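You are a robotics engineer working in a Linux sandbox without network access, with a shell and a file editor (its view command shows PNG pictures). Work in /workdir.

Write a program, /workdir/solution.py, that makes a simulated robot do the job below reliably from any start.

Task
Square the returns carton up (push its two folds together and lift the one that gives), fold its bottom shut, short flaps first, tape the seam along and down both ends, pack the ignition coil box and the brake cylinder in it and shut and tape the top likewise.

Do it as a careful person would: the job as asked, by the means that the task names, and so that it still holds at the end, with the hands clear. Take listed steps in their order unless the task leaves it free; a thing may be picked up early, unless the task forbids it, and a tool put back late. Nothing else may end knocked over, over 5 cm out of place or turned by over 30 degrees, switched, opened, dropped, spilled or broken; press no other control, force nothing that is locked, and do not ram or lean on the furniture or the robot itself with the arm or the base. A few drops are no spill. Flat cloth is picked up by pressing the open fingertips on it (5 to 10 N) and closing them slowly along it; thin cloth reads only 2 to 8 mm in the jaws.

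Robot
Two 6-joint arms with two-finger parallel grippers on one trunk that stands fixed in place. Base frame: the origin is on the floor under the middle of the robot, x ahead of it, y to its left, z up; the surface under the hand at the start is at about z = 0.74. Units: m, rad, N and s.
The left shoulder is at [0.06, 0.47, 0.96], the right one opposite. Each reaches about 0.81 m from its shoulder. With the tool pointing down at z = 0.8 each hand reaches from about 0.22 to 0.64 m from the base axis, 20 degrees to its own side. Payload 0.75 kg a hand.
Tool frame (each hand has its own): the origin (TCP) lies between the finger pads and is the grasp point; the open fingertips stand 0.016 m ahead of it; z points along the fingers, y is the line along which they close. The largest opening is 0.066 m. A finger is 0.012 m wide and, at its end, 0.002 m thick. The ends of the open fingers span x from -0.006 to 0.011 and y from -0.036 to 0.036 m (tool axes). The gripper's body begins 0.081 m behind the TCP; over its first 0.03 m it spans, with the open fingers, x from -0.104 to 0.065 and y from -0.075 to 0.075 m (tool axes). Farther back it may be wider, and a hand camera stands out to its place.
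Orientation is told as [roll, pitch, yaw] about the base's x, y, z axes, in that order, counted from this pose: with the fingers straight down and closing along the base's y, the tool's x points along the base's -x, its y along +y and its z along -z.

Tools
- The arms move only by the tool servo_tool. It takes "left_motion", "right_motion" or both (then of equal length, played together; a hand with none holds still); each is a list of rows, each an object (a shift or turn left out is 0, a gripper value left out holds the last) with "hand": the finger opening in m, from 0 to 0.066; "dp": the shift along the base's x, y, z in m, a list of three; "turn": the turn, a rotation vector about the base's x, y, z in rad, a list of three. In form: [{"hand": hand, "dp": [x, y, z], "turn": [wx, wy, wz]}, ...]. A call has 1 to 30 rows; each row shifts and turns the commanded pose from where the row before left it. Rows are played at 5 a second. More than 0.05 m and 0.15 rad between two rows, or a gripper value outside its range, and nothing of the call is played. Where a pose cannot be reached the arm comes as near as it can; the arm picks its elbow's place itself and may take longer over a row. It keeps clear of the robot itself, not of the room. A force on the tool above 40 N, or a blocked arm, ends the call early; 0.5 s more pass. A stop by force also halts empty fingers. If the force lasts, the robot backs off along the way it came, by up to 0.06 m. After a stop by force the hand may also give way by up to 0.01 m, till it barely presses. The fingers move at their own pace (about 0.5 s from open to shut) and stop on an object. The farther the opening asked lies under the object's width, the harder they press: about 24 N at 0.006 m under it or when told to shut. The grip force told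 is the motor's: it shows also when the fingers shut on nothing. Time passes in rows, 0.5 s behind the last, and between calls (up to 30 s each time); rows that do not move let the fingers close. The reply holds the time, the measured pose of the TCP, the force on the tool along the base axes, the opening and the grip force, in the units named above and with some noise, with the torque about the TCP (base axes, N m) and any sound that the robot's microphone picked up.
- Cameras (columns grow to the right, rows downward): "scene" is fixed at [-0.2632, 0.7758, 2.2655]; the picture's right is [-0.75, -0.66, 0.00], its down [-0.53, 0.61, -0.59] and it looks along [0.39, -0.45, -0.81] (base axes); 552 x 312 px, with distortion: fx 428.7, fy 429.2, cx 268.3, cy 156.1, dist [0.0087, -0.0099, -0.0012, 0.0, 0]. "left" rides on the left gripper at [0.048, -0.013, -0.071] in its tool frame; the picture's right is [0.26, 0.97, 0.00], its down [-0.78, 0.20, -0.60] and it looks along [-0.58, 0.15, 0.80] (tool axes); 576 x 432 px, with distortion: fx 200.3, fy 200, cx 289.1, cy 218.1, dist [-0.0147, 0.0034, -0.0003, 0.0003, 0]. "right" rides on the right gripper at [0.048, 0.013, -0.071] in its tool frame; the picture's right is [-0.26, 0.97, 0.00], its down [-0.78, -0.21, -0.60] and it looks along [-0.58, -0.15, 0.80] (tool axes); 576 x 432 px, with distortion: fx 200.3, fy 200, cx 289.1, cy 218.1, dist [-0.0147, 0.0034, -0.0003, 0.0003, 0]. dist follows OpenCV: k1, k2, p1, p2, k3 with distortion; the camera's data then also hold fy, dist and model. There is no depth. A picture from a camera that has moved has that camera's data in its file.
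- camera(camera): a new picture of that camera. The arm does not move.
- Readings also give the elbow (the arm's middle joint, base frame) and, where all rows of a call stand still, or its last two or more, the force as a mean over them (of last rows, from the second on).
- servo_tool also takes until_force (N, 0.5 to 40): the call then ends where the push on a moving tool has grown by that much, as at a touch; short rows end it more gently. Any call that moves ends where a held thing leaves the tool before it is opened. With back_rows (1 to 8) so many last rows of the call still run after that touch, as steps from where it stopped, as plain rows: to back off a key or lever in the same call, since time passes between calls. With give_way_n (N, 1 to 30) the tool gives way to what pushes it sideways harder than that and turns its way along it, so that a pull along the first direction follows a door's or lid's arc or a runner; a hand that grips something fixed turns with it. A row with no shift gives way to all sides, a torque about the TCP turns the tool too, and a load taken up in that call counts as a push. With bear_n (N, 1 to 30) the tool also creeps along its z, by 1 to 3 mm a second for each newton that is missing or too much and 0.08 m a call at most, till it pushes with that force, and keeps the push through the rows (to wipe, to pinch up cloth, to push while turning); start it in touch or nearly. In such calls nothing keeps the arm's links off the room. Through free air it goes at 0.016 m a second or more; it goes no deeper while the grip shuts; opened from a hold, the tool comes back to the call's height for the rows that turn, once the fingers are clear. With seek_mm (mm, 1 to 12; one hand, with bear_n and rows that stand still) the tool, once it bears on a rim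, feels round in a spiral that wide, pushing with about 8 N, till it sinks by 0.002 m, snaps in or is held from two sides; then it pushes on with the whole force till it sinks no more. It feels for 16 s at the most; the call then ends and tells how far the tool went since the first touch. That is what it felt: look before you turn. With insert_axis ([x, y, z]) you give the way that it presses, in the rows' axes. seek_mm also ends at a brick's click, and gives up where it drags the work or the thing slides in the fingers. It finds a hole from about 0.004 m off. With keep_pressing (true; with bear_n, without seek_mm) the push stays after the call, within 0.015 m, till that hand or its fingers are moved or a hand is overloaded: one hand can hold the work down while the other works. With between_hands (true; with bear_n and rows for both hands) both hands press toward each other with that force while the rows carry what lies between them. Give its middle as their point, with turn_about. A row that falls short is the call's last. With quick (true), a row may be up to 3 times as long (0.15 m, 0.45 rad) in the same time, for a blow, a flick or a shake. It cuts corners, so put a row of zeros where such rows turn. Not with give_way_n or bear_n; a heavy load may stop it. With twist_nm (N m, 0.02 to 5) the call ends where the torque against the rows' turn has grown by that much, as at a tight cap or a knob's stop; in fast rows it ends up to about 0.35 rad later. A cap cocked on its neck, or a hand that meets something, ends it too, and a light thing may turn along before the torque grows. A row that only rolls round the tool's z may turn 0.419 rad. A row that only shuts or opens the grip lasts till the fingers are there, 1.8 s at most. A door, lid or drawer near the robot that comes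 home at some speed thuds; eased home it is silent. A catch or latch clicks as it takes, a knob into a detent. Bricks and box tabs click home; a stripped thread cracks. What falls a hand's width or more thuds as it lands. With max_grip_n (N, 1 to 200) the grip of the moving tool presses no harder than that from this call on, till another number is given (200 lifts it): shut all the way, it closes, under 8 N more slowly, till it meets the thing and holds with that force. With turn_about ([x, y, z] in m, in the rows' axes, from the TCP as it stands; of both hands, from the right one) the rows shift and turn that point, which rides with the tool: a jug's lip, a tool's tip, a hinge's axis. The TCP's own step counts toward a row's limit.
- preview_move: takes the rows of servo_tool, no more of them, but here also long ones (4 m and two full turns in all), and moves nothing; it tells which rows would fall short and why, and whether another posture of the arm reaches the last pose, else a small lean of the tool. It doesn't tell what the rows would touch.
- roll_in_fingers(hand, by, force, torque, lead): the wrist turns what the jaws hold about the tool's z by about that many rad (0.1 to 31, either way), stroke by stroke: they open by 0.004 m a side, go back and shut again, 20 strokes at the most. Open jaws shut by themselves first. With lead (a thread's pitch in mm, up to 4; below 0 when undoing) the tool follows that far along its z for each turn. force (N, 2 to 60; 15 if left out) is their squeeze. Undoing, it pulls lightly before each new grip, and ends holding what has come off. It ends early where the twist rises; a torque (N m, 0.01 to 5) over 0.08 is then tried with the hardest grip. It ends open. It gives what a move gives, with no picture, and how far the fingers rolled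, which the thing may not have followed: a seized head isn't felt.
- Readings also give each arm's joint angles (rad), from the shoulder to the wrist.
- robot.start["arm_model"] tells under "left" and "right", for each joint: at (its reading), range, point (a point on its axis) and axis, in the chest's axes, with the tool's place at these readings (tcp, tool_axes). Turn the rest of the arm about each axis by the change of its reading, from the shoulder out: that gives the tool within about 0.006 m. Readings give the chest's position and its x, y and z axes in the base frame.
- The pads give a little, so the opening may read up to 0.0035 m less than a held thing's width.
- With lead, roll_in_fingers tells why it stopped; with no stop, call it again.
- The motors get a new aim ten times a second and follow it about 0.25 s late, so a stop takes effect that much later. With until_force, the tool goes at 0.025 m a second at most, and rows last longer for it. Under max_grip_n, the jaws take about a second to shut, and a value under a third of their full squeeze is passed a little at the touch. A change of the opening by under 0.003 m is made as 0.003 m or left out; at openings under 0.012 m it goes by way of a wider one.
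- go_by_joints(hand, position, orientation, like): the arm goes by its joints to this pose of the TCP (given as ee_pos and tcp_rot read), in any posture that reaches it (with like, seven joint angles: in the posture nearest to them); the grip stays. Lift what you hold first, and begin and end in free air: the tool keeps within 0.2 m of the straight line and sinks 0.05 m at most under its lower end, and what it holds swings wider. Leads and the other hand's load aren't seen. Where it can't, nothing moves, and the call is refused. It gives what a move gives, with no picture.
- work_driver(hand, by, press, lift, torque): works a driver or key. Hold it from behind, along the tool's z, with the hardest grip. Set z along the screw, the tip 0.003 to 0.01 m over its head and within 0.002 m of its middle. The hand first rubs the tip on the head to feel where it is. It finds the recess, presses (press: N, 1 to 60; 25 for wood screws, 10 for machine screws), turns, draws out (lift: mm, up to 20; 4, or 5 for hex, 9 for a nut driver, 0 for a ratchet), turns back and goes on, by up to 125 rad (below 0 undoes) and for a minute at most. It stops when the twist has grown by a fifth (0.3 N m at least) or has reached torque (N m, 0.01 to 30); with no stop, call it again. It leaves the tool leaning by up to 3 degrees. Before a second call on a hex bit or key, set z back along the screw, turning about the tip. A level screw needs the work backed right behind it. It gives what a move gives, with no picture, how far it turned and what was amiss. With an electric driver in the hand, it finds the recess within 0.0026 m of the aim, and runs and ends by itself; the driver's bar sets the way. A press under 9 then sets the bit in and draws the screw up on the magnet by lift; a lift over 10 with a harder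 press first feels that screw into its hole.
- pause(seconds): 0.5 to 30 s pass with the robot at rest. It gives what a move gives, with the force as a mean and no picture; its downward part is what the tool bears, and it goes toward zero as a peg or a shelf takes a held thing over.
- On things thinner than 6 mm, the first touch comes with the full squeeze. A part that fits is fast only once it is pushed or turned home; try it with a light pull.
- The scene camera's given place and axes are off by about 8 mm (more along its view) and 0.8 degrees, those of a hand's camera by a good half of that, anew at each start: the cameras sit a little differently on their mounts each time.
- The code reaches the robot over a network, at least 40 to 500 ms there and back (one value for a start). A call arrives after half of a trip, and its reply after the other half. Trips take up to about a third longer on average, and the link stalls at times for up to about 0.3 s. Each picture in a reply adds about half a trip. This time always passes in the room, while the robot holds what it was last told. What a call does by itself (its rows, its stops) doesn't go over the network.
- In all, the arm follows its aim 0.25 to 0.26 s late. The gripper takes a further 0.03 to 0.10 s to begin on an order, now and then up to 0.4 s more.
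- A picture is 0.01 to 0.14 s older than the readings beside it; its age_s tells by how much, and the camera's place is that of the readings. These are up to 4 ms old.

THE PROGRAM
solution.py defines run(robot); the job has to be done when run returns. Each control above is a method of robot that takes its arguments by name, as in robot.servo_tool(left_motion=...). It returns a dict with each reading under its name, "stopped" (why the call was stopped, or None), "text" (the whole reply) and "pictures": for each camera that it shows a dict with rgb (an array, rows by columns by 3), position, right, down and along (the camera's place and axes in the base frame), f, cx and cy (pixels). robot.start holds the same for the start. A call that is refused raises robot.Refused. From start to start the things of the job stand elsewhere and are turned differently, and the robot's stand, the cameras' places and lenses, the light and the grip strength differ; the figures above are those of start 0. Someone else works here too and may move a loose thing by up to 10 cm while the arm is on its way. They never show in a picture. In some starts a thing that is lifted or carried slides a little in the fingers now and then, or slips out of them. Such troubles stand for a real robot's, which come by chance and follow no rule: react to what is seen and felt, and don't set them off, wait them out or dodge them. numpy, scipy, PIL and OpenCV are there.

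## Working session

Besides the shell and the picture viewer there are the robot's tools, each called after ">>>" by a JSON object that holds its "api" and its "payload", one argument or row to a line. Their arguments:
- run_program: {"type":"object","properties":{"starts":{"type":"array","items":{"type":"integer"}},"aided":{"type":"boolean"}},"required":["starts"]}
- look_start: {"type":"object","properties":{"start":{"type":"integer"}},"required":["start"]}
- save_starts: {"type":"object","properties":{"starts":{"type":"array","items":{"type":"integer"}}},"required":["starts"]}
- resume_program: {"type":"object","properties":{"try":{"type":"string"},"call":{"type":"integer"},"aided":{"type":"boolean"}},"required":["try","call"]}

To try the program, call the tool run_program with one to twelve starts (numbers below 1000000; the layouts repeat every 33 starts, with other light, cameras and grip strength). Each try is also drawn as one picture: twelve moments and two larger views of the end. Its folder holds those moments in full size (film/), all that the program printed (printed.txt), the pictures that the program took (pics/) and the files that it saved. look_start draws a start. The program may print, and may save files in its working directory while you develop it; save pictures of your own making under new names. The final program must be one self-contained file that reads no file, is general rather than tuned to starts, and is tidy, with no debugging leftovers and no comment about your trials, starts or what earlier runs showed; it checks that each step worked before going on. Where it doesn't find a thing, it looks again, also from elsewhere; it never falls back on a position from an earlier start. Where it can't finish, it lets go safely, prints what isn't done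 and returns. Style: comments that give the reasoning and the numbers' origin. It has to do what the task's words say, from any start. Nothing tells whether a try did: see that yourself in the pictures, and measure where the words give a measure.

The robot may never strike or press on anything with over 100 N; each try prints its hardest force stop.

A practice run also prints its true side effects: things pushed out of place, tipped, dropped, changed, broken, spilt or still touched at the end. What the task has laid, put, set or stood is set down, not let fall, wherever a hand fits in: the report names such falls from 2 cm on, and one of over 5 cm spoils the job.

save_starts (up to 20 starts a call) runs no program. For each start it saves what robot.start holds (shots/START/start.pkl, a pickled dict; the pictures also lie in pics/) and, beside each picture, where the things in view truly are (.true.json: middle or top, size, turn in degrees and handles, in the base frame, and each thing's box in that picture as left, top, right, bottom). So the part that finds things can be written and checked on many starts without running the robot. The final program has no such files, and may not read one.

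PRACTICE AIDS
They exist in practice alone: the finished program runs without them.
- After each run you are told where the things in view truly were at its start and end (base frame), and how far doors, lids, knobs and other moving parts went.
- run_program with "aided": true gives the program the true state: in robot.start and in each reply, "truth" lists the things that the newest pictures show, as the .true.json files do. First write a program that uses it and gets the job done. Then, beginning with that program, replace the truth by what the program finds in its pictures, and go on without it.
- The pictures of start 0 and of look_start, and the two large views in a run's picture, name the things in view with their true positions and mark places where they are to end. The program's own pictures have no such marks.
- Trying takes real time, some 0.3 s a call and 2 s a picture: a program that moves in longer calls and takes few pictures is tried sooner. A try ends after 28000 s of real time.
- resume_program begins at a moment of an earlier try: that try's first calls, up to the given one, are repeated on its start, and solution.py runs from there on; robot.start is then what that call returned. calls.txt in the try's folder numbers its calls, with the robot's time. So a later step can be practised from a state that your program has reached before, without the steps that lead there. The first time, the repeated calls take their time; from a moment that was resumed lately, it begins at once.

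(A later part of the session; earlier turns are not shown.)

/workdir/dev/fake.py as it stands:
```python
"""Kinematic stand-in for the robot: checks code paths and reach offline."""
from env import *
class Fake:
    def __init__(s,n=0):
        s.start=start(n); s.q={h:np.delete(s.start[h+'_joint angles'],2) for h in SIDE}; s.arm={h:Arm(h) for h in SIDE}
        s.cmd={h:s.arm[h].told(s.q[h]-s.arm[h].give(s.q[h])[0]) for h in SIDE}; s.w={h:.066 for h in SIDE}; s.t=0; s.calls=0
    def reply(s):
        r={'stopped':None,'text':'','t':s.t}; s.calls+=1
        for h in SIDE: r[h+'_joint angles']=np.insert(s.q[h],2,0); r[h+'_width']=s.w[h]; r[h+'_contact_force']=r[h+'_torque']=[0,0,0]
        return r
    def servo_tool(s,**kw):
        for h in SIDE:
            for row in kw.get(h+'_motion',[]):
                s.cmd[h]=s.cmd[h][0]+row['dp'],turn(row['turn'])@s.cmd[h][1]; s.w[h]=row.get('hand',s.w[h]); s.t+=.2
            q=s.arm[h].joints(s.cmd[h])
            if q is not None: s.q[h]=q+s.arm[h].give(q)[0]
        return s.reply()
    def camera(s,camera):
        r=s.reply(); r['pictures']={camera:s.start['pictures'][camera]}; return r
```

```bash
cd /workdir; cat src/p1_arm.py
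```

```text
import contextlib
import copy
import functools
import itertools
import math
import re

import cv2
import numpy as np
from scipy.ndimage import map_coordinates
from scipy.optimize import minimize
from scipy.spatial.transform import Rotation

# ---------------------------------------------------------------------------------------------- geometry

rad, norm = np.radians, np.linalg.norm


def V(*values):
    return np.array(values, float)


X, Y, Z = np.eye(3)
DOWN = np.diag([-1., 1, -1])  # the tool's axes at roll = pitch = yaw = 0


def unit(v):
    return v / norm(v)


def turn(w):
    return cv2.Rodrigues(np.array(w, float))[0]


def turn_between(A, B):
    return Rotation.from_matrix(B @ A.T).as_rotvec()


def about(axis, degrees):
    return turn(axis * rad(degrees))


def heading(azimuth, elevation):
    """The unit vector with these angles in degrees: azimuth from x toward y, elevation upward."""
    a, e = rad(azimuth), rad(elevation)
    return V(math.cos(a) * math.cos(e), math.sin(a) * math.cos(e), math.sin(e))


def frame(z, x):
    """Axes with this z, and with an x as near to the given one as can be."""
    z = unit(z)
    x = unit(x - z * (x @ z))
    return np.column_stack([x, np.cross(z, x), z])


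def between(a, b, share):
    """A pose is a pair (place, axes)."""
    return a[0] + (b[0] - a[0]) * share, turn(turn_between(a[1], b[1]) * share) @ a[1]


def shifted(pose, shift):
    return pose[0] + shift, pose[1]


def backed(pose, distance):
    return shifted(pose, -distance * pose[1][:, 2])


def chain(a, b):
    return a[0] + a[1] @ b[0], a[1] @ b[1]


def inverse(pose):
    return -pose[1].T @ pose[0], pose[1].T


def steps_needed(a, b, shift, angle):
    return int(max(norm(b[0] - a[0]) / shift, norm(turn_between(a[1], b[1])) / angle)) + 1


def stack(rows):
    return tuple(np.array(column) for column in zip(*rows))


def block(low, high):
    return (V(*low) + high) / 2, np.eye(3), (V(*high) - low) / 2


def corners(box):
    return box[0] + (V(*itertools.product((-1, 1), repeat=3)) * box[2]) @ box[1].T


def box_distance(points, boxes):
    """From each point to each box. Boxes are (middles, axes, half sizes)."""
    middle, axes, half = boxes
    out = abs(np.einsum('nbi,bij->nbj', points[:, None] - middle, axes)) - half
    return norm(np.maximum(out, 0), axis=2) + np.minimum(out.max(2), 0)


class Trouble(Exception):
    """A step did not work and may be tried again; the text says why."""


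class GiveUp(Exception):
    """A step has been tried as often as is worth while."""


# ---------------------------------------------------------------------------------------------- one arm

LEFT, RIGHT = 'left', 'right'
SIDE = {LEFT: 1, RIGHT: -1}
TIP, OPEN = .016, .066
# Link lengths and joint ranges as in robot.start['arm_model']. The third of the seven readings never moves.
UPPER, UPPER_BEND, FORE, HAND = math.hypot(.3, .05955), math.atan2(.05955, .3), .3, .1999
Q_MIN, Q_MAX = V(-3.054, -1.815, .035, -3.054, -1.832, -3.054), V(3.054, 1.221, 3.106, 3.054, 2.199, 3.054)


class Arm:
    """Kinematics. 'Told' poses are what the motors say; true ones include the errors found by calibrate()."""

    # How large the errors may be: joint zeros, shoulder shift and tilt, camera shift and turn on its mount.
    SPREAD = V(.012, .012, .012, .04, .02, .05, *[.004] * 3, *[.005] * 3, *[.005] * 3, *[.007] * 3)

    STIFFNESS = V(140, 280, 280, 110, 130, 50)  # N m a rad, from the forces read at known lags

    def __init__(self, hand):
        self.side = SIDE[hand]
        self.shoulder = V(.06, .47 * self.side, .96)
        self.error = np.zeros(18)

    def links(self, q):
        """The told TCP, tool axes, elbow and wrist."""
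        m = -self.side
        base = turn(Z * m * q[0])
        elbow = self.shoulder + base @ V(math.sin(q[1] + UPPER_BEND), 0, math.cos(q[1] + UPPER_BEND)) * UPPER
        fore = base @ turn(Y * (q[1] + q[2]))
        wrist = elbow + fore[:, 2] * FORE
        R = fore @ turn(Z * m * q[3]) @ turn(Y * q[4]) @ turn(Z * m * q[5])
        return wrist + R[:, 2] * HAND, R, elbow, wrist

    def told(self, q):
        return self.links(q)[:2]

    def true(self, q, error=None):
        e = self.error if error is None else error
        p, R = self.told(q + e[:6])
        tilt = turn(e[9:12])
        return self.shoulder + e[6:9] + tilt @ (p - self.shoulder), tilt @ R

    def camera(self, q, mount, error=None):
        e = self.error if error is None else error
        p, R = self.true(q, e)
        return p + R @ (mount[0] + e[12:15]), R @ turn(e[15:18]) @ mount[1]

    def joints(self, pose, margin=1):
        """The readings that put the tool truly at this pose, or None; with margin 0 right up to the arm's limits.
        The wrist always stays bent the way it starts, as the servo cannot pass through a straight wrist."""
        m, back = -self.side, turn(-self.error[9:12])
        R = back @ pose[1]
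        w = back @ (pose[0] - self.shoulder - self.error[6:9]) - R[:, 2] * HAND
        d = norm(w)
        if not .1 < d < UPPER + FORE - .003 * margin:
            return None
        swing, slope = math.atan2(w[1], w[0]), math.atan2(math.hypot(w[0], w[1]), w[2])
        upper = slope - math.acos((UPPER ** 2 + d ** 2 - FORE ** 2) / (2 * UPPER * d))
        fore = slope + math.acos((FORE ** 2 + d ** 2 - UPPER ** 2) / (2 * FORE * d))
        W = (turn(Z * swing) @ turn(Y * fore)).T @ R
        q = V(m * swing, upper - UPPER_BEND, fore - upper + UPPER_BEND, m * math.atan2(W[1, 2], W[0, 2]),
              math.acos(np.clip(W[2, 2], -1, 1)), m * math.atan2(W[2, 1], -W[2, 0])) - self.error[:6]
        return q if np.minimum(q - Q_MIN, Q_MAX - q).min() > .025 * margin - .005 and q[4] > .08 * margin else None

    def spare(self, pose):
        """By how much the pose is within reach; a joint's 0.1 rad count as 0.01 m."""
        q = self.joints(pose)
        if q is None:
            return -1
        return min(UPPER + FORE - norm(self.links(q + self.error[:6])[3] - self.shoulder), *np.r_[q - Q_MIN, Q_MAX - q, q[4]] / 10)

    def reaches(self, q):
        """How far out from the shoulder the elbow, the wrist and the TCP are."""
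        p, _, elbow, wrist = self.links(q)
        return (np.array([elbow, wrist, p]) - self.shoulder) @ heading(np.degrees(-self.side * q[0]), 0)

    def strain(self, q, weight=0):
        """The moment about the shoulder, in kg m, of the arm's own weight and of a load in N. The motor lifts
        1.36 briskly and 1.46 only slowly; beyond that the arm stays behind till the call is stopped."""
        return self.reaches(q) @ V(.8, 1.2, .4 + weight / 10)

    def give(self, q):
        """How far each joint sags below its command and how far friction lets it trail (rad). Both grow with
        the weight's lever; the factors are a fit of readings against commands in free air."""
        (e, w, t), lever = self.reaches(q), self.strain(q)
        sag = V(0, .0223 * lever, .0168 * (w - e + .4 * (t - e)), 0, .0075 * (t - w), 0)
        return sag, V(.0028, .003 + .0127 * abs(lever), .0071, .0023, .0033, 0)

    def yielding(self, q, force, point):
        """How far the joints' springs bend when the tool pushes with this force at this point of its own."""
        def place(q):
            p, R = self.told(q)
            return p + R @ point
        return (np.array([place(q + 1e-4 * d) for d in np.eye(6)]) - place(q)) @ force / 1e-4 / self.STIFFNESS

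    def balls(self, q, width):
        """Balls (middles, radii) that fill the gripper and the forearm."""
        p, R = self.true(q)
        _, _, elbow, wrist = self.links(q + self.error[:6])
        rows = [(0, s * (width / 2 + y), z, r) for s in (1, -1)
                for y, z, r in ((0, .010, .006), (.003, -.004, .011), (.007, -.024, .018), (.01, -.055, .027))]
        rows += [(0, y, -.096, .022) for y in (-.056, -.02, .02, .056)] + [(0, 0, z, .04) for z in (-.13, -.17, -.21)]
        rows += [(-.045, 0, -.122, .034), (-.075, 0, -.122, .034), (.048, -.013 * self.side, -.09, .022)]
        rows = np.array(rows)
        fore = np.linspace(wrist, elbow, 7)[1:]
        return np.vstack([p + rows[:, :3] @ R.T, fore]), np.r_[rows[:, 3], [.045] * 6]


# ---------------------------------------------------------------------------------------------- both arms

class Hands:
    """Moves the tools along true poses. The servo takes steps from its last command, so that command is kept
    here (sent), beside the pose that is wanted (aim). The joints are springs: the lag of the tool behind its
    aim tells how hard it presses, about 1.2 N a mm downward and 0.6 N a mm sideways."""

    def __init__(self, robot):
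        self.robot, self.reply = robot, robot.start
        self.arm = {h: Arm(h) for h in SIDE}
        self.q, self.lead, self.sent, self.aim, self.push, self.heard = {}, {}, {}, {}, {}, ''
        self.holding = set()  # the hands that are meant to have something between their fingers
        self.nose = {h: Z * TIP for h in SIDE}  # the point that pushes, in the tool's axes
        self.burden = {h: (0 * Z, 0 * Z) for h in SIDE}  # the force that bears a held thing, and its middle
        for h in SIDE:
            self.take_over(h)

    def joints(self, h):
        return np.delete(self.reply[h + '_joint angles'], 2)

    def pose(self, h):
        return self.arm[h].true(self.joints(h))

    def width(self, h):
        return self.reply[h + '_width']

    def lag(self, h):
        return self.pose(h)[0] - self.aim[h][0]

    def take_over(self, h, stopped=False):
        """Goes on from where the arm is. A stop sets the command there too; else it lies above by the sag."""
        arm, q = self.arm[h], self.joints(h)
        self.q[h], self.aim[h], self.lead[h], self.push[h] = q, self.pose(h), np.zeros(6), np.zeros(3)
        self.sent[h] = arm.told(q if stopped else q - arm.give(q)[0])

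    def call(self, tool, **arguments):
        reply = getattr(self.robot, tool)(**arguments)
        if tool != 'camera':  # a picture comes without readings
            self.reply, self.heard = reply, self.heard + reply['text']
        return reply

    def commands(self, h, path, push):
        """For each pose the command that gets the tool there against sag and friction, while its push goes
        evenly over into the given one."""
        arm, q, lead, out = self.arm[h], self.q[h], self.lead[h], []
        margin = arm.joints(self.aim[h]) is not None  # an arm that has got to its limits must be let out again
        for pose, force in zip(path, np.linspace(self.push[h], push, len(path) + 1)[1:]):
            new = arm.joints(pose, margin)
            if new is None or abs(new - q).max() > 1.2:
                raise Trouble(f'the {h} hand cannot reach {np.round(pose[0], 2)}')
            sag, friction = arm.give(new)
            q, lead = new, np.clip(lead + 6 * (new - q), -friction, friction)
            bend = sum(arm.yielding(q, *load) for load in ((force, self.nose[h]), self.burden[h]) if load[0].any())
            out.append((arm.told(q + lead - sag + bend), q, lead, pose, force))
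        return out

    def send(self, commands, grip, options):
        """Sends the commands as rows within the servo's limits. The servo also stops where it thinks that a held
        thing has left the fingers; if they only brushed something or still hold it, both hands go on."""
        rows, before = [dict(self.sent)], dict(self.sent)
        for i in range(len(next(iter(commands.values())))):
            last = rows[-1]
            n = max(steps_needed(last[h], commands[h][i], .048, .145) for h in commands)
            rows += [{h: between(last[h], commands[h][i], (k + 1) / n) for h in commands} for k in range(n)]
        for first in range(1, len(rows), 30):
            motions = {h + '_motion': [] for h in commands}
            for row, h in itertools.product(rows[first:first + 30], commands):
                motions[h + '_motion'].append({'dp': (row[h][0] - self.sent[h][0]).tolist(),
                                               'turn': turn_between(self.sent[h][1], row[h][1]).tolist()})
                self.sent[h] = row[h]
            for h in grip if first == 1 else ():
                motions[h + '_motion'][0]['hand'] = float(grip[h])
            widths = {h: self.width(h) for h in self.holding}
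            reply = self.call('servo_tool', **motions, **options)
            if reply['stopped'] or 'as far as the arm can' in reply['text']:
                kept = dict(self.aim), dict(self.push)
                for h in SIDE if reply['stopped'] else commands:
                    self.take_over(h, bool(reply['stopped']))
                left = re.search(r'row (\d+) \((\w+) hand\): the held thing left', reply['stopped'] or '')
                if not left or any(self.width(h) < max(widths[h] - .005, .012) for h in widths):
                    raise Trouble(f"a move was cut short ({reply['stopped'] or 'out of reach'})")
                self.aim, self.push = kept
                rest = rows[min(first + int(left[1]) - 1, len(rows) - 1):]
                return self.send({h: [row.get(h, before[h]) for row in rest] for h in SIDE}, {}, options)

    def play(self, paths, grip=None, push=None, free=False, **options):
        """Plays the hands' paths in step. free says that they end touching nothing, so that what lag is left
        can be taken out of the next command."""
        count = max(map(len, paths.values()))
        push = {h: np.zeros(3) if free else self.push[h] for h in paths} | (push or {})
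        plans = {h: self.commands(h, path + path[-1:] * (count - len(path)), push[h]) for h, path in paths.items()}
        self.send({h: [entry[0] for entry in plan] for h, plan in plans.items()}, grip or {}, options)
        for h, plan in plans.items():
            _, self.q[h], self.lead[h], self.aim[h], self.push[h] = plan[-1]
        for h in paths if free else ():
            off = turn_between(self.aim[h][1], self.pose(h)[1])
            self.sent[h] = self.sent[h][0] + .7 * self.lag(h), turn(.7 * off) @ self.sent[h][1]

    def through(self, ways, step=.03, **options):
        """Straight lines through each hand's poses, at most step a row, and less if an arm sets out near the end
        of its strength."""
        paths = {h: [self.aim[h]] for h in ways}
        strain = max(self.arm[h].strain(self.q[h], self.burden[h][0][2]) for h in ways)
        step = min(step, np.interp(strain, (1.3, 1.4), (.03, .004)))
        for i in range(max(map(len, ways.values()))):
            ends = {h: (paths[h][-1], way[min(i, len(way) - 1)]) for h, way in ways.items()}
            n = max(steps_needed(a, b, step, min(.12, 8 * step)) for a, b in ends.values())
            for h, (a, b) in ends.items():
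                paths[h] += [between(a, b, (k + 1) / n) for k in range(n)]
        self.play({h: path[1:] for h, path in paths.items()}, **options)

    def to(self, poses, step=.03, **options):
        self.through({h: [pose] for h, pose in poses.items()}, step, **options)

    def by(self, shifts, step=.03, **options):
        self.to({h: shifted(self.aim[h], shift) for h, shift in shifts.items()}, step, **options)

    def hold(self, hands, rows=2, **options):
        self.play({h: [self.aim[h]] * rows for h in hands}, **options)

    def grip(self, widths, rows=3, **options):
        self.hold(widths, rows, grip=widths, **options)

    def press(self, push, rows=4):
        self.hold(push, rows, push=push)

    def touch(self, hands, direction=-Z, reach=.015):
        """Goes on in short steps till each tool stays behind, and makes that place its aim."""
        free = {h: self.lag(h) @ direction for h in hands}
        for _ in range(round(reach / .0025)):
            self.by({h: .0025 * direction for h in free})
            for h in [h for h in free if self.lag(h) @ direction < free[h] - .003]:
                self.aim[h] = shifted(self.aim[h], direction * (self.lag(h) @ direction))
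                self.q[h] = self.arm[h].joints(self.aim[h])
                del free[h]
            if not free:
                return
        raise Trouble('a hand met nothing where it should have touched')

    def settle(self, hands, within=.001):
        """Takes out what lag friction has left in free air."""
        for _ in range(4):
            if max(norm(self.lag(h)) for h in hands) > within:
                self.hold(hands, 1, free=True)

    def sweep(self, h, start, end):
        """Joint angles on the straight way from start to end, one for each row. An arm that is nearly stretched
        or near the end of its strength goes slowly, as it would else be stopped for force in free air."""
        qs, told, share = [start], self.arm[h].told, 0
        while share < 1:
            strain = self.arm[h].strain(qs[-1], self.burden[h][0][2])
            step = min(np.interp(qs[-1][2], (.55, .9), (.025, .13)), np.interp(strain, (1.3, 1.38), (.13, .02)))
            step /= abs(end - start).max() + 1e-6
            while steps_needed(told(qs[-1]), told(q := start + min(share + step, 1) * (end - start)), .04, .135) > 1:
                step *= .85
            qs.append(q)
            share += step
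        return qs[1:]
```

```bash
cd /workdir; cat runs/106_start57/log.txt | grep -v '^   gun\|^   model' | cut -c1-220 | sed -n 1,30p; echo ...; grep -n '===== 8' runs/106_start57/loud.txt; sed -n '/===== 8/,$p' runs/106_start57/loud.txt | cut -c1-200 | head -40
```

```text
===== 0 finding the things
calib [(50, 58), (37, 37), (81, 90), (76, 99), (52, 57), (26, 26), (67, 71), (47, 48), (39, 39), (52, 66), (53, 63), (27, 36), (50, 63), (68, 85), (40, 46), (59, 91), (68, 73), (41, 45), (29, 52), (25, 33)] [ 0.3403 -0.0
  leaflet foot [  0.57   0.03 -11.  ] 396.0
  survey tape gun [  0.5452  -0.486  -14.1945] 0.72
  survey ignition coil box [0.3023 0.012  0.    ] 0.0
  find ignition coil box [ 0.3373  0.4064 14.0354] 0 0.54
  survey brake cylinder [  0.311    0.2902 -65.7322] 0.79
===== 1 making room beside the carton
- clear_table #71 t156
  find ignition coil box [  0.3412   0.1744 -34.73  ] 0 0.0
  find ignition coil box [ 0.3365  0.4067 14.209 ] 0 0.69
===== 2 making room beside the carton
- clear_table #80 t175
  find brake cylinder [  0.3092   0.2905 -65.7697] 0 0.77
  plan brake cylinder [  0.3092   0.2905 -65.7697] [0.56 0.44 0.  ] 0.0156 [ 0.  0. -1.] [0.73 0.73 1.2 ]
  still there brake cylinder 0.81 1779
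- clear_table #107 t216
  find brake cylinder [ 0.5673  0.4438 -3.0564] 0 0.75
===== 3 squaring the carton
- square_up #112 t225
  see_carton 0.95 171 [162]
- square_up #131 t265
  see_carton 0.93 150 [139]
- square_up #162 t322
  see_carton 0.92 146 [133]
- square_up #186 t385
  see_carton 0.95 125 [-11, 30, 118]
===== 4 standing it bottom up
- stand_up #192 t399
  see_carton 0.93 126 [117, 115]
...
470:===== 8 packing the brake cylinder
===== 8 packing the brake cylinder
- pack #447 t1036
#448 look>travel L(247,124,1049) e0,3,-1 F4,-6,1 w0 c(336,-1,792) y-1.2 W90.3 b:l93,r92,f90,b90 t:l0,r0,f-26,b-21
#450 look>travel R(234,-116,1047) e-1,0,-3 F3,5,2 w0 c(336,-1,792) y-1.2 W90.3 b:l93,r92,f90,b90 t:l0,r0,f-26,b-21
  see_carton 0.83 125 [99]
   model  c(340,-2,791) y-0.8 W90.8 [ 86  92  90  93 -27  -2 -21  -2] | true c(336,-1,792) y-1.2 W90.3 b:l93,r92,f90,b90 t:l0,r0,f-26,b-21
#452 park>travel L(350,417,1087) e0,-3,-3 F-5,1,-4 w0 c(336,-1,792) y-1.2 W90.3 b:l93,r92,f90,b90 t:l0,r0,f-26,b-21
#453 park>travel R(351,-420,1091) e1,0,1 F-4,0,-3 w0 c(336,-1,792) y-1.2 W90.3 b: t:l0,r0
#454 look>travel R(329,-9,1031) e-4,2,3 F-4,-5,-1 w0 c(336,-1,792) y-1.2 W90.3 b:l93,r92,f90,b90 t:l0,r0,f-26,b-21
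#456 look>travel L(405,118,997) e0,-1,3 F-6,4,-1 w0 c(336,-1,792) y-1.2 W90.3 b:l93,r92,f90,b90 t:l0,r0,f-26,b-21
  see_packed brake cylinder [ 0.2686 -0.1258  8.8889] 0.0
#458 look>travel L(490,543,907) e0,3,0 F8,4,-1 w0 c(336,-1,792) y-1.2 W90.3 b:l93,r92,f90,b90 t:l0,f-26,b-21
#460 look>travel L(524,413,946) e0,-2,0 F-6,1,0 w0 l(338,121,792) W90.3 b:l93,r92,f90,b90 t:l0,f-26,b-21
  find brake cylinder [ 0.5661  0.4445 -2.648 ] 0 0.76
  plan brake cylinder [ 0.5661  0.4445 -2.648 ] [ 0.3268 -0.0426 -0.7905] 0.0069 [ 0.   -0.17 -0.98] [1.22 1.22 1.33]
#462 park>travel R(353,-422,1089) e3,-2,-1 F5,2,2 w0 l(338,121,792) W90.3 b:l93 t:l0,f-26
#463 take_part>travel L(566,456,863) e0,1,1 F-10,-1,1 w50 l(338,121,792) W90.3 b: t:l0
#464 move_part>take_part L(566,451,814) e0,0,1 F1,-1,3 w50 i(335,405,767)y-166 b(566,442,763)y177
  still there brake cylinder 0.8 1752
#466 move_part>take_part L(565,450,806) e-1,0,1 F1,0,2 w50 i(335,405,767)y-166 b(566,442,763)y177
#467 move_part>take_part L(566,449,797) e-1,-1,0 F1,1,2 w50 i(335,405,767)y-166 b(566,442,763)y177
#468 move_part>take_part L(566,448,789) e0,0,-1 F-1,0,3 w50 i(335,405,767)y-166 b(566,442,763)y177
#469 move_part>take_part L(567,448,783) e1,0,1 F0,0,2 w50 i(335,405,767)y-166 b(566,442,763)y177
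#470 move_part>take_part L(567,447,773) e0,0,0 F2,0,4 w50 i(335,405,767)y-166 b(566,442,763)y177
#471 move_part>take_part L(566,447,772) e-1,0,-2 F1,0,5 w31 i(335,405,767)y-166 b(566,442,763)y177
#472 move_part>take_part L(566,447,772) e-1,0,-2 F1,1,3 w31 i(335,405,767)y-166 b(566,442,763)y177
#473 pack>move_part L(566,447,772) e-1,0,-2 F1,0,5 w31 i(335,405,767)y-166 b(566,442,763)y177
#474 pack>move_part L(568,456,863) e1,0,0 F2,0,-8 w31 i(335,405,767)y-166 b(567,450,853)y177
  NOTE #475 ['heard: thud, thud', 'stopped in row 4 (left hand): the held thing left the tool'] w 0,0
#475 set_down>travel L(567,467,987) e0,0,0 F4,0,1 w0 i(335,405,767)y-166 b(915,1213,31)y47
!! TROUBLE pack a move was cut short (stopped in row 4 (left hand): the held thing left the tool; the commanded pose is now the measured one)
#476 retreat>retreat L(567,467,992) e0,0,6 F3,0,-3 w0 i(335,405,767)y-166 b(906,1231,16)y33
#477 retreat>retreat R(352,-422,1090) e0,0,0 F0,0,-2 w0 b: t:l0
#477 retreat>retreat L(567,467,992) e0,0,6 F2,0,-4 w0 b: t:l0
#477 retreat>retreat L(567,467,992) e0,0,6 F2,0,-4 w0 b: t:l0
#478 retreat>retreat L(567,473,1036) e0,-1,10 F-10,-1,-4 w0 b: t:l0
#479 retreat>retreat R(352,-421,1224) e0,1,4 F-5,-2,-6 w0 b: t:l0
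#480 park>travel L(351,421,1093) e1,1,3 F6,0,3 w0 l(338,121,792) W90.3 b: t:l0
#481 park>travel R(349,-421,1091) e-1,-1,1 F6,1,3 w0 l(338,121,792) W90.3 b: t:l0
- pack #481 t1096
```

```bash
cd /workdir; sed -n '1,/===== 3/p' runs/106_start61/log.txt | cut -c1-220; sed -n '/===== 8/,$p' runs/106_start61/log.txt | cut -c1-200 | head -40; cat dev/plan.py dev/mc.py dev/rec.py; cat src/p3_things.py | sed -n 1,175p
```

```text
===== 0 finding the things
calib [(83, 84), (83, 90), (84, 86), (44, 49), (40, 40), (36, 39), (102, 103), (61, 71), (59, 72), (35, 41), (39, 55), (43, 49), (58, 66), (41, 43), (19, 20), (57, 64), (79, 86), (82, 98), (90, 107), (80, 84)] [ 0.4891 -
  leaflet foot [ 0.69  -0.175  0.   ] 392.0
  survey tape gun [ 0.6146 -0.7979 13.1055] 0.8
  survey ignition coil box [  0.6164   0.2136 -31.092 ] 0.64
  survey brake cylinder [  0.3796   0.2202 -67.6109] 0.61
===== 1 making room beside the carton
- clear_table #66 t135
  find ignition coil box [  0.6159   0.2131 -30.8742] 0 0.64
===== 2 making room beside the carton
- clear_table #71 t144
  find brake cylinder [  0.3822   0.215  -75.4581] 0 0.83
  plan brake cylinder [  0.3822   0.215  -75.4581] [ 0.5   0.22 90.  ] 0.0058 [-0.71  0.   -0.71] [1.27 1.27 1.12]
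  still there brake cylinder -0.97 1473
!! TROUBLE clear_table the brake cylinder has been moved
- clear_table #84 t172
  find brake cylinder [  0.4775   0.2314 -76.4922] 0 0.76
  plan brake cylinder [  0.4775   0.2314 -76.4922] [ 0.5   0.22 90.  ] 0.0040 [ 0.   -0.17 -0.98] [1.2  1.2  1.16]
  still there brake cylinder 0.79 1720
  NOTE #101 ['stopped in row 7 (left hand): the held thing left the tool'] w 0,0
!! TROUBLE clear_table a move was cut short (stopped in row 7 (left hand): the held thing left the tool; the commanded pose is now the measured one)
- clear_table #107 t211
  find brake cylinder [   0.5459    0.239  -114.4918] 0 0.85
===== 3 squaring the carton
===== 8 packing the brake cylinder
- pack #473 t1096
  see_carton 0.8 113 [84]
   model  c(362,2,792) y-4.4 W88.5 [ 88  94  89  93 -24  -1 -21   1] | true c(356,2,792) y-3.8 W88 b:l93,r93,f90,b90 t:l0,r0,f-25,b-21
  see_packed brake cylinder [ 0.4702 -0.1466  2.7778] 0.0
  find brake cylinder [   0.5445    0.2397 -114.8108] 0 0.86
  plan brake cylinder [   0.5445    0.2397 -114.8108] None
  plan brake cylinder [   0.5445    0.2397 -114.8108] None
!! TROUBLE pack the brake cylinder is out of reach
- pack #493 t1134
  see_carton 0.84 115 [93]
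   model  c(362,2,793) y-4.4 W88.6 [ 88  94  89  93 -21  -1 -21   1] | true c(356,2,792) y-3.8 W88 b:l93,r93,f90,b90 t:l0,r0,f-25,b-21
  see_packed brake cylinder [ 0.4702 -0.1466 13.8889] 0.0
  find brake cylinder [   0.5446    0.2401 -113.5154] 0 0.86
  plan brake cylinder [   0.5446    0.2401 -113.5154] None
  plan brake cylinder [   0.5446    0.2401 -113.5154] None
!! TROUBLE pack the brake cylinder is out of reach
- pack #513 t1172
  see_carton 0.81 116 [89]
   model  c(362,2,793) y-4.5 W88.5 [ 88  94  89  92 -19  -1 -22   1] | true c(356,2,792) y-3.8 W88 b:l93,r93,f90,b90 t:l0,r0,f-25,b-21
  see_packed brake cylinder [ 0.4702 -0.1466 13.8889] 0.0
  find brake cylinder [   0.5447    0.24   -114.035 ] 0 0.86
  plan brake cylinder [   0.5447    0.24   -114.035 ] None
  plan brake cylinder [   0.5447    0.24   -114.035 ] None
!! TROUBLE pack the brake cylinder is out of reach
===== 12 end
"""offline check of the part planner on the 33 layouts"""
from fake import *
import builtins
def LOG(*a): pass
Parts.plan.__globals__["LOG"]=lambda *a:None
def table(left,near=.17):
    t=TableMap.__new__(TableMap); t.points=V(.1,-1.05,TABLE)+.005*np.stack([*np.indices((180,330)),np.zeros((180,330))],-1); t.top=(t.points[...,1]<left-.015)&(t.points[...,0]>near); return t
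def setup(n):
    T=truth(n); s=Job(Fake(n)); s.touch=lambda *a,**k:None; s.still_there=lambda *a,**k:None; s.model=lambda *a:None
    for t in (s.coil,s.brake): t.spot=V(*T[t.name]['centre'][:2],T[t.name]['yaw']); s.things[t.name]=t.box()
    L=T.get('carton leaflet',dict(centre=(.7,-.2),yaw=-90)); yaw=L['yaw']+90; s.things.update(leaflet_boxes((*(V(*L['centre'][:2])-.097*heading(yaw,0)[:2]),yaw)))
    s.gun.spot=V(.45,-.62,10); s.things[s.gun.name]=s.gun.box()
    c=T.get('returns carton',dict(centre=(.36,-.1),yaw=-90)); yaw=c['yaw']+90; s.carton=Carton(*(V(*c['centre'][:2])-.085*heading(yaw+90,0)[:2]),yaw)
    s.table=table(json.load(open('edges.json'))[str(n)],.28 if n in(11,14,23) else .17)
    return s
if __name__=='__main__':
  for n in (list(map(int,sys.argv[1:])) or range(33)):
    try: s=setup(n)
    except KeyError as e: print(n,'no truth',e); continue
    t0=time.time(); o='%2d'%n; s.see_thing=lambda *a,**k:None
    def mv(part,grasp,pick,lift,place,spot):
        global o; o+=" %s%d,%d~%.2f>(%.2f %.2f)"%(part.name[0],np.degrees(np.arcsin(abs(grasp[1][0,2]))),np.degrees(np.arctan(abs(grasp[1][1,2]/grasp[1][2,2])))+.5,s.arm[LEFT].strain(s.arm[LEFT].joints(pick[1]),4),*spot[:2]); part.spot=spot; s.things[part.name]=part.box()
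    def sw(part):
        global o; o+=' SWING'+part.name[0]; Parts.rake_nearer(s,part); s.things[part.name]=part.box()
    s.move_part=mv; s.rake_nearer=sw; s.park(*SIDE)
    try:
        for p in (s.coil,s.brake):
            for i in range(3):
                if s.clear_table(p): break
        s.carton=Carton(*s.middle_spot(),True,90,90,0).but(long=-27); s.see_carton=lambda *a:s.carton; s.see_packed=lambda p:s.in_carton(p.spot); o+=' ||'
        for p,y in ((s.brake,-.043),(s.coil,.014)):
            for i in range(4):
                if s.pack(p,y,.05): break
    except Trouble as e: o+=' TROUBLE %s'%e
    print(o,'%.0fs'%(time.time()-t0))
"""mc.py seed layouts: the part planner with parts moved by up to 10 cm at random moments"""
from plan import *
def one(n,seed):
    rng=np.random.default_rng(seed*100+n); s=setup(n); o=['%2d'%n]; s.see_thing=lambda *a,**k:None; when=rng.integers(0,4); count=[0]
    def someone(part):
        count[0]+=1
        if count[0]-1!=when: return
        for _ in range(200):
            spot=part.spot+V(*heading(rng.uniform(0,360),0)[:2]*rng.uniform(.05,.1),rng.uniform(-10,10)); pts=outline_points(part.box(spot))
            others=[b for k,b in s.things.items() if k!=part.name]+list(zip(*s.carton.boards()))+[PLATFORM]
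            if s.table.top[s.table.index(pts)].all() and box_distance(pts,stack(others)).min()>.01: break
        part.spot=spot; s.things[part.name]=part.box(); o.append('MOVED%s(%.2f %.2f %d)'%(part.name[0],*spot)); return True
    def mv(part,grasp,pick,lift,place,spot):
        if someone(part): return
        o.append("%s%d,%d>(%.2f %.2f)"%(part.name[0],np.degrees(np.arcsin(abs(grasp[1][0,2]))),np.degrees(np.arctan(abs(grasp[1][1,2]/grasp[1][2,2])))+.5,*spot[:2])); part.spot=spot; s.things[part.name]=part.box()
    def sw(part):
        o.append('RAKE'+part.name[0]); Parts.rake_nearer(s,part); s.things[part.name]=part.box(); s.park(LEFT)
    s.move_part=mv; s.rake_nearer=sw; s.park(*SIDE)
    try:
        for p in (s.coil,s.brake):
            for i in range(7):
                if s.clear_table(p): break
            else: o.append('LOOP')
        s.carton=Carton(*s.middle_spot(),True,90,90,0).but(long=-24); s.see_carton=lambda *a:s.carton; s.see_packed=lambda p:s.in_carton(p.spot); o.append('||')
        for p,y,l in ((s.brake,-.04,.056),(s.coil,.015,.023)):
            for i in range(8):
                if s.pack(p,y,l): break
            else: o.append('LOOP')
    except Trouble as e: o.append('TROUBLE %s [seed %d coil %s brake %s]'%(e,seed,s.coil.spot.round(3),s.brake.spot.round(3)))
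    return ' '.join(o)
def safe(a):
    try: return one(*a)
    except KeyError: return '%d no truth'%a[0]
if __name__=='__main__':
    import multiprocessing as mp
    with mp.Pool(os.cpu_count()) as pool:
        for r in pool.imap(safe,[(n,seed) for seed in range(int(sys.argv[1]),int(sys.argv[2])) for n in range(33)]): print(r,flush=True)
"""rebuilds a Job from a mark, on the kinematic stand-in"""
from fake import *
def job(run,st,n):
    d=pickle.load(open(glob.glob('/workdir/runs/%03d_start%d/mark_*_%d.pkl'%(run,st,n))[0],'rb'))
    f=Fake(0); f.q=dict(d['q']); f.cmd=dict(d['sent']); f.start=dict(f.reply(),pictures=f.start['pictures']); s=Job(f)
    for h,e in d.pop('arm').items(): s.arm[h].error=e
    c=d.pop('carton')
    for k,v in d.pop('spots',{}).items(): getattr(s,k).spot=v
    if c: s.carton=Carton(0,0,0); s.carton.__dict__.update(c)
    cells=d.pop('cells',None)
    if cells is not None: s.table=TableMap.__new__(TableMap); s.table.cells,s.table.top=cells[0],cells[1]>0; s.table.points=V(.1,-1.05,TABLE)+.005*np.stack([*np.indices((180,330)),np.zeros((180,330))],-1)
    s.__dict__.update(d); s.touch=lambda *a,**k:None; s.still_there=lambda *a,**k:None; s.model=s.tell=s.guntell=lambda *a:None
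    return s
def Jf(arm,q):
    p,R=arm.told(q); J=np.zeros((6,6))
    for i in range(6):
        p2,R2=arm.told(q+1e-5*np.eye(6)[i]); J[:,i]=np.r_[p2-p,turn_between(R,R2)]/1e-5
    return np.linalg.inv(J.T)[:3]
if __name__=='__main__':
    s=job(98,5,440); p,R=s.carton.pose(); part=s.brake; part.spot=V(.6592,.2402,-1.25)
    plan=s.plan(part,[(0,V(*(p+R@V(x,-.04,0))[:2],s.carton.state[3])) for x in (-.013,.013)])
    s.width=lambda h:.031; pl=s.play
    def play(paths,*a,**k):
        if LEFT in s.holding and sys._getframe(1).f_code.co_name=='travel':
            arm=s.arm[LEFT]; q0=s.q[LEFT]
            for i,ps in enumerate(paths[LEFT]):
                q=arm.joints(ps); tau=np.sign(q-q0)*arm.give(q)[1]*arm.STIFFNESS
                print(i+1,np.round(ps[0],3),np.round(q,2),np.round(q-q0,2),'%.3f'%arm.spare(ps),np.round(norm(Jf(arm,q)@tau)),np.round(norm(Jf(arm,q)@(q-q0)*5),1)); q0=q
        return pl(paths,*a,**k)
    s.play=play; s.move_part(part,*plan)


# ---------------------------------------------------------------------------------------------- the other things

CELL = .005


def green(view):
    return np.minimum((-.16 - view.red) / .08, (view.yellow + .05) / .1)


def glossy(view, gain):
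    """Tape and handle are glossy, so bright and pale pixels do not speak against them."""
    glare = (view.light > np.median(view.light[view.light > 3.5]) + .1) & (view.red > -.12)
    return np.maximum(gain, glare - 1.)


def red(view):
    return glossy(view, np.minimum((view.red - .4) / .15, (.55 - view.yellow) / .15))


def orange(view):
    return glossy(view, np.minimum(view.red / .2, (view.yellow - .55) / .2))


def blue(view):
    return (-.15 - view.yellow) / .15


def grey(view):
    return np.minimum(-np.maximum(green(view), blue(view)), (.4 - view.red - view.yellow) / .1)


def rounded(low, high, radius):
    """Points round a box with rounded edges."""
    ball = [unit(V(*d)) for d in itertools.product((-1, 0, 1), repeat=3) if any(d)]
    return (corners(block(V(*low) + radius, V(*high) - radius))[:, None] + radius * np.array(ball)).reshape(-1, 3)


def cylinder(start, end, radius):
    R = frame(V(*end) - start, V(.1, .2, .3))
    return np.array([V(*p) + radius * R @ heading(a, 0) for p in (start, end) for a in range(0, 360, 15)])


def placed(pose, solids):
    return [(pose[0] + points @ pose[1].T, colour) for points, colour in solids]


def on_table(x, y, yaw, height=0.):
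    return V(x, y, TABLE + height), about(Z, yaw)


class Thing:
    """Lies at its spot (x, y, yaw) in a rest: how high the frame of its solids is over the table, by how many
    degrees that frame's x points upward, and how far it is rolled about its x."""

    def __init__(self, name, solids, rest=(0, 0, 0)):
        self.name, self.solids, self.spot, self.rest = name, solids, None, rest
        self.colours = list(dict.fromkeys(colour for _, colour in solids if colour))
        points = np.vstack([points for points, _ in solids])
        self.bounds = block(points.min(0), points.max(0))

    def pose(self, spot=None):
        (p, R), (_, rise, roll) = on_table(*(self.spot if spot is None else spot), self.rest[0]), self.rest
        return p, R @ about(Y, -rise) @ about(X, roll)

    def box(self, spot=None):
        return *chain(self.pose(spot), self.bounds[:2]), self.bounds[2]

    def plan(self, yaw):
        """Which of its coloured solids is uppermost in each cell of the table's map round it, counted from 1."""
        shape, solids = np.zeros((81, 81), np.uint8), placed(self.pose((0, 0, yaw)), self.solids)
        for i, (points, colour) in sorted(enumerate(solids, 1), key=lambda entry: entry[1][0][:, 2].mean()):
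            if colour:
                cv2.fillConvexPoly(shape, cv2.convexHull(np.int32(points[:, 1::-1] / CELL + 40.5)), i)
        return shape

    def locate(self, views, near, span, table, others=(), rests=None):
        """Finds it within span of that spot: roughly in plans of where the views agree on each solid's colour at
        its height, then in the four views that show it largest. Gives how well its colours show, from -1 to 1."""
        def solids(spot):
            return placed(self.pose(spot), self.solids)

        gains = {colour: [view.gains(colour, 1, others) for view in views] for colour in self.colours}
        outside, found = (abs(table.points[..., :2] - near[:2]) > span[:2]).any(-1), []
        for self.rest in rests or [self.rest]:
            yaws = near[2] + np.arange(-span[2], span[2] + 1, 10)
            shapes, scores = [self.plan(yaw) for yaw in yaws], -1e6 * outside
            for i, (points, colour) in enumerate(solids(near), 1):
                if (shapes[0] == i).any():
                    level = table.points + Z * (points[:, 2].mean() - TABLE)
                    votes = np.array([view.at(gain, level) for view, gain in zip(views, gains[colour])])
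                    plan = np.where(table.top, votes.sum(0) / (abs(votes).sum(0) + 1), -.3)
                    scores = scores + [cv2.filter2D(plan, -1, np.float32(shape == i)) for shape in shapes]
            k, i, j = np.unravel_index(scores.argmax(), scores.shape)
            spot = V(*table.points[i, j, :2], yaws[k])
            sizes = [abs(Match([view], self.colours, 4, others).covered(solids(spot))).sum() for view in views]
            match = Match([views[i] for i in np.argsort(sizes)[-4:]], self.colours, 1, others)
            spot, _ = match.best(solids, spot, V(.008, .008, 10), V(.008, .008, 10))
            parts = [match.covered([(points, c if c is colour else None) for points, c in solids(spot)])
                     for colour in self.colours]
            shares = [g.sum() / (abs(g).sum() + 200) for g in parts]
            if table.top[table.index(outline_points(self.box(spot)))].mean() > .25:  # the floor is grey too
                found.append((np.hstack(parts).sum(), np.median(shares), self.rest, spot))
        _, quality, self.rest, self.spot = max(found, default=(0, -1, self.rest, near))
        return quality


# The shapes are measured in pictures. The tape gun's frame: x along the handle to the front, y toward the roll, z
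# along the roll's axis, away from the side plate on which the gun lies.
ROLL, ROLLER = V(.131, .027, 0), V(.234, -.033, 0)
GUN = [(rounded((-.06, -.011, -.018), (.06, .011, .018), .007), red),
       (cylinder(ROLL - .024 * Z, ROLL + .026 * Z, .053), orange),
       (cylinder(ROLL + .026 * Z, ROLL + .027 * Z, .036), red),
       (V(*[ROLL + .036 * heading(a, 0) - .025 * Z for a in range(22, 159, 17)]), red),
       (cylinder(ROLLER - .026 * Z, ROLLER + .026 * Z, .012), None),
       *((V(*[(x, np.interp(x, (.054, .14, .24), edge), z) for x in stretch for edge in ((-.014, -.026, -.04), (.04, .04, -.02))]), face)
         for stretch in ((.054, .08), (.08, .14, .18), (.18, .24)) for z, face in ((-.029, grey), (-.027, None)))]
# It belongs on its side plate. After a fall it may also lie upside down, or stand on its roll, its roller or both.
GUN_RESTS = (.029, 0, 0), (.021, 3.6, 180), (.032, 20.7, -90), (.018, 6.6, 90), (.168, -48, -90)
COIL_BOX = [(corners(block((-.055, -.025, 0), (.055, .025, .055))), blue),
            (corners(block((-.04, -.013, .055), (.04, .013, .056))), None)]  # its white label
BRAKE_CYLINDER = [(np.vstack([cylinder((-x, 0, .019), (x, 0, .019), r) for x, r in ((.029, .0165), (.038, .011))]), grey),
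                  (cylinder((-.046, 0, .019), (.046, 0, .019), .005), grey),
                  (corners(block((-.02, -.019, 0), (.02, .019, .005))), grey),
                  (cylinder((0, 0, .035), (0, 0, .046), .005), None)]  # barrel, pins, foot and brass nipple


class TableMap:
    """In each cell: 1 where bare table was seen, -1 where only other things were, 0 where nothing was. The top is
    the convex hull of the table, less 15 mm for its side faces, which are green too."""

    def __init__(self, views, others=()):
        self.points = V(.1, -1.05, TABLE) + CELL * np.stack([*np.indices((180, 330)), np.zeros((180, 330))], -1)
        votes = np.array([view.at(view.gains(green, 1, [*DECK, *others]), self.points) for view in views])
        yes, no = (votes > .5).sum(0), (votes < -.5).sum(0)
        self.cells, square = np.where(yes >= 2, 1, -1 * (no >= 2)), np.ones((7, 7))
        sure = cv2.morphologyEx(np.uint8((yes >= 2) & (yes > no)), cv2.MORPH_OPEN, square)
        self.top = cv2.erode(cv2.fillConvexPoly(0 * sure, cv2.convexHull(cv2.findNonZero(sure)), 1), square) > 0

    def index(self, points):
        cell = np.clip(np.round((points - self.points[0, 0])[..., :2] / CELL), 0, V(*self.top.shape) - 1)
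        return tuple(np.moveaxis(cell.astype(int), -1, 0))

    def near_edge(self):
        return self.points[(self.top[:, 130:230].mean(1) > .5).argmax(), 0, 0]

    def leaflet(self):
        """Its foot is a line 0.42 m long with table before it and beside it. It leans back by 35 degrees."""
        around = np.mgrid[-.025:.05:.01, -.245:.25:.01, :1].reshape(3, -1).T
        signs = np.where((around[:, 0] > 0) & (abs(around[:, 1]) < .21), -1, 1)
        spot = V(.62, -.15, 0)
        for span, step in ((V(.2, .25, 30), V(.01, .025, 5)), (V(.012, .025, 5), V(.003, .005, 1))):
            xs, ys, yaws = (np.arange(*ends) for ends in zip(spot - span, spot + span + 1e-6, step))
            places = V(*itertools.product(xs, ys, [0]))
            scores = [self.cells[self.index(places[:, None] + around @ about(Z, yaw).T)] @ signs - 200 * places[:, 0]
                      for yaw in yaws]
            i, j = np.unravel_index(np.argmax(scores), np.shape(scores))
            spot = V(*places[j, :2], yaws[i])
        LOG('  leaflet foot', spot, np.max(scores) + 200 * spot[0])
        return spot


def outline_points(box):
    """Points all over a box, close enough together to tell its distance from another."""
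    return box[0] + (V(*itertools.product((-1, -.5, 0, .5, 1), (-1, 0, 1), (-1, 1))) * box[2]) @ box[1].T


def leaflet_boxes(foot, half_width=.21):
    """The leaning sheet, and the plate that it stands on, with 15 mm to spare all round."""
    return {'leaflet': (*chain(on_table(*foot), (V(.097, 0, .131), about(Y, 35))), V(.004, half_width, .162)),
            'plate': (*chain(on_table(*foot), (.1 * X, np.eye(3))), V(.11, half_width + .015, .003))}
```

```bash
cd /workdir/dev; cat edges.json | head -c 900; echo; cat slips.py; python3 slips.py 97 98 101 104 105 106 2>&1 | cut -c1-200 | tail -40; nproc; cat ed.py
```

```text
{"0": 0.44, "1": 0.42, "2": 0.34, "3": 0.31, "4": 0.36, "5": 0.27, "6": 0.5, "7": 0.38, "8": 0.33, "9": 0.34, "10": 0.38, "11": 0.38, "12": 0.38, "13": 0.4, "14": 0.3, "15": 0.29, "16": 0.36, "17": 0.4, "18": 0.5, "19": 0.37, "20": 0.4, "21": 0.27, "22": 0.4, "23": 0.46, "24": 0.49, "25": 0.36, "26": 0.29, "27": 0.4, "28": 0.29, "29": 0.36, "30": 0.28, "31": 0.34, "32": 0.32}
import re,glob,sys,numpy as np
for f in sorted(sum([glob.glob('/workdir/runs/%s_start*/loud.txt'%r) for r in sys.argv[1:]],[])):
    ev=[]; last=None; lastg=None
    for l in open(f):
        if 'held thing left' in l and 'NOTE' in l: ev.append('OUT%s%s'%(l.split()[1],'R' if 'right hand' in l else 'L')); last=lastg=None
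        m=re.match(r'#(\d+) (\S+) L\((\S+)\) e\S+ F\S+ w(\d+)(.*)',l)
        if m and ('move_part' in m[2] or 'set_down' in m[2]) and 28<int(m[4])<53:
            p=np.array(eval(m[3])); ds=[np.linalg.norm(np.array(eval(x))-p) for x in re.findall(r'[ib]\((\S+?)\)',m[5])]
            if ds and min(ds)<60:
                d=min(ds)
                if last is not None and last[0]>=int(m[1])-1 and d-last[1]>5 and last[2]==m[4]: ev.append('part#%s+%d'%(m[1],d-last[1]))
                last=(int(m[1]),d,m[4])
        m=re.match(r'#(\d+) (\S+) R.* p(\S+) s\S+ tip (\S+) w(\S+)',l)
        if m and float(m[5])>15:
            t=np.array(eval(m[4]))
            if lastg is not None and int(m[1])-lastg[0]<12 and abs(t-lastg[1]).max()>14 and abs(float(m[3])-lastg[2])<30: ev.append('gun#%s:%s%s'%(m[1],m[2].split('>')[0][:9],tuple(int(x) for x in t-lastg[1])))
            lastg=(int(m[1]),t,float(m[3]))
    print(f.split('/')[3],*ev)
101_start5
101_start54 OUT#335R
101_start55 OUT#297R
101_start59 OUT#79L OUT#327R OUT#488R OUT#743L part#789+6
104_start27
104_start29 part#701+5 OUT#957R
104_start31
104_start32
104_start33
104_start34
104_start35
104_start36 part#702+6 OUT#816R
104_start37
104_start39 gun#273:ready_gun(-8, 0, 18)
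104_start49
104_start55
105_start29 OUT#482R
105_start31 part#482+6
105_start38
105_start40
105_start41 part#114+7 OUT#651R OUT#747R
105_start42
105_start43
105_start45
105_start46
105_start47
105_start48
105_start55 OUT#366R
106_start29
106_start42 gun#358:return_gu(16, 2, 3) gun#736:return_gu(16, 1, 0)
106_start50
106_start51
106_start52
106_start53
106_start56
106_start57 OUT#475L
106_start58
106_start60
106_start61 OUT#101L
106_start62
2
def sub(f,a,b,n=1):
    f='/workdir/'+f; s=open(f).read(); assert s.count(a)==n,(f,a,s.count(a)); open(f,'w').write(s.replace(a,b))
def span(f,a,b,new):
    f='/workdir/'+f; s=open(f).read(); assert s.count(a)==1,(f,a,s.count(a)); i=s.index(a); j=s.index(b,i) if b else len(s); open(f,'w').write(s[:i]+new+s[j:])
P={i:'src/'+n for i,n in enumerate(['p1_arm.py','p2_eye.py','p3_things.py','p4_place.py','p5_tube.py','p6_flaps.py','p7_gun.py','p8_parts.py','p9_job.py'],1)}
```

```bash
cd /workdir/dev; time python3 plan.py 2>&1 | cut -c1-200
```

```text
 0 i0,0~0.98>(0.34 0.38) b0,0~0.99>(0.48 0.38) || b0,10~1.02>(0.32 -0.04) i0,0~0.69>(0.32 0.01) 3s
 1 b0,0~0.96>(0.50 0.36) || b0,10~1.07>(0.32 -0.04) i0,0~1.33>(0.35 0.01) 2s
 2 i0,0~1.29>(0.48 0.26) || b14,10~1.40>(0.32 -0.04) i0,0~1.12>(0.32 0.01) 2s
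 3 b0,0~1.02>(0.50 0.26) || b0,10~1.14>(0.32 -0.04) SWINGi i14,0~1.38>(0.32 0.01) 3s
 4 b0,0~1.06>(0.48 0.28) || b0,10~1.05>(0.32 -0.04) i14,0~1.35>(0.32 0.01) 2s
 5 b29,10~0.95>(0.66 0.22) || b14,10~1.45>(0.35 -0.04) i14,0~1.34>(0.35 0.01) 2s
 6 || b0,10~0.91>(0.32 -0.04) i0,0~1.29>(0.32 0.01) 1s
 7 i0,0~1.19>(0.52 0.32) b0,0~0.81>(0.50 0.22) || b0,10~1.18>(0.32 -0.04) i0,0~1.16>(0.32 0.01) 3s
 8 i0,0~0.85>(0.52 0.28) b14,0~1.26>(0.52 0.16) || b0,10~1.28>(0.32 -0.04) i0,0~1.19>(0.32 0.01) 3s
 9 || b0,10~1.37>(0.35 -0.04) i58,0~1.36>(0.28 0.28) i0,0~0.69>(0.32 0.01) 1s
10 b14,0~0.89>(0.64 0.30) || b14,10~1.35>(0.32 -0.04) i0,0~1.11>(0.35 0.01) 2s
11 b0,0~0.98>(0.54 0.32) || b0,10~1.19>(0.35 -0.04) i14,0~1.40>(0.35 0.01) 2s
12 i0,0~0.83>(0.52 0.32) b0,0~1.15>(0.50 0.22) || b0,10~1.18>(0.32 -0.04) i0,0~1.16>(0.32 0.01) 2s
13 i0,0~1.03>(0.52 0.34) b0,0~0.85>(0.50 0.24) || b0,10~1.16>(0.32 -0.04) i0,0~1.14>(0.32 0.01) 3s
14 || b0,10~1.15>(0.35 -0.04) SWINGi i0,0~1.28>(0.35 0.01) 1s
15 b0,0~1.09>(0.50 0.24) || b0,10~1.16>(0.32 -0.04) i58,0~1.42>(0.44 0.24) i0,0~1.06>(0.32 0.01) 2s
16 i14,0~1.29>(0.58 0.30) b14,0~1.01>(0.54 0.18) || b0,10~1.29>(0.32 -0.04) i0,0~1.31>(0.32 0.01) 3s
17 b0,0~1.06>(0.50 0.34) || b0,10~1.08>(0.32 -0.04) i45,0~1.34>(0.32 0.34) i0,0~0.69>(0.32 0.01) 3s
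18 b0,0~0.90>(0.34 0.44) || b0,10~0.67>(0.32 -0.04) i0,0~1.34>(0.32 0.01) 2s
19 i0,0~1.04>(0.52 0.30) b0,0~0.83>(0.52 0.20) || b0,10~1.25>(0.32 -0.04) i0,0~1.17>(0.32 0.01) 3s
20 i0,0~1.23>(0.52 0.34) b0,0~0.91>(0.50 0.24) || b0,10~1.16>(0.32 -0.04) i0,0~1.14>(0.32 0.01) 3s
21 b45,10~1.11>(0.62 0.20) || b58,10~1.37>(0.28 0.22) b0,10~0.75>(0.32 -0.04) i0,0~1.26>(0.32 0.01) 3s
22 b0,0~1.05>(0.50 0.34) || b0,10~1.08>(0.32 -0.04) i14,0~1.42>(0.35 0.01) 2s
23 b0,0~0.84>(0.34 0.38) || b0,10~0.69>(0.35 -0.04) SWINGi i0,0~1.41>(0.35 0.01) 3s
24 b0,0~0.73>(0.48 0.44) || b0,10~1.01>(0.32 -0.04) i0,0~0.67>(0.32 0.01) 2s
25 b29,0~1.09>(0.66 0.30) || b14,10~1.39>(0.35 -0.04) i0,0~1.32>(0.32 0.01) 2s
26 i0,0~0.92>(0.50 0.20) || b29,0~1.39>(0.28 0.24) b0,10~0.72>(0.32 -0.04) i0,0~1.24>(0.32 0.01) 2s
27 || b0,10~1.37>(0.32 -0.04) SWINGi i0,0~1.36>(0.32 0.01) 1s
28 b0,0~0.98>(0.48 0.22) || b0,10~1.12>(0.32 -0.04) i14,0~1.38>(0.32 0.01) 2s
29 b45,10~1.13>(0.50 0.16) || b14,0~1.21>(0.30 0.30) b0,10~0.67>(0.32 -0.04) i14,0~1.30>(0.35 0.01) 4s
30 b29,10~0.88>(0.64 0.22) || b14,10~1.41>(0.35 -0.04) i14,0~1.32>(0.35 0.01) 2s
31 b0,0~1.14>(0.50 0.28) || b0,10~1.13>(0.32 -0.04) i14,0~1.37>(0.35 0.01) 2s
32 i0,0~1.19>(0.52 0.26) || SWINGb b0,10~1.24>(0.32 -0.04) i0,0~1.21>(0.32 0.01) 2s
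real	1m16.159s
user	1m15.366s
sys	0m0.176s
```

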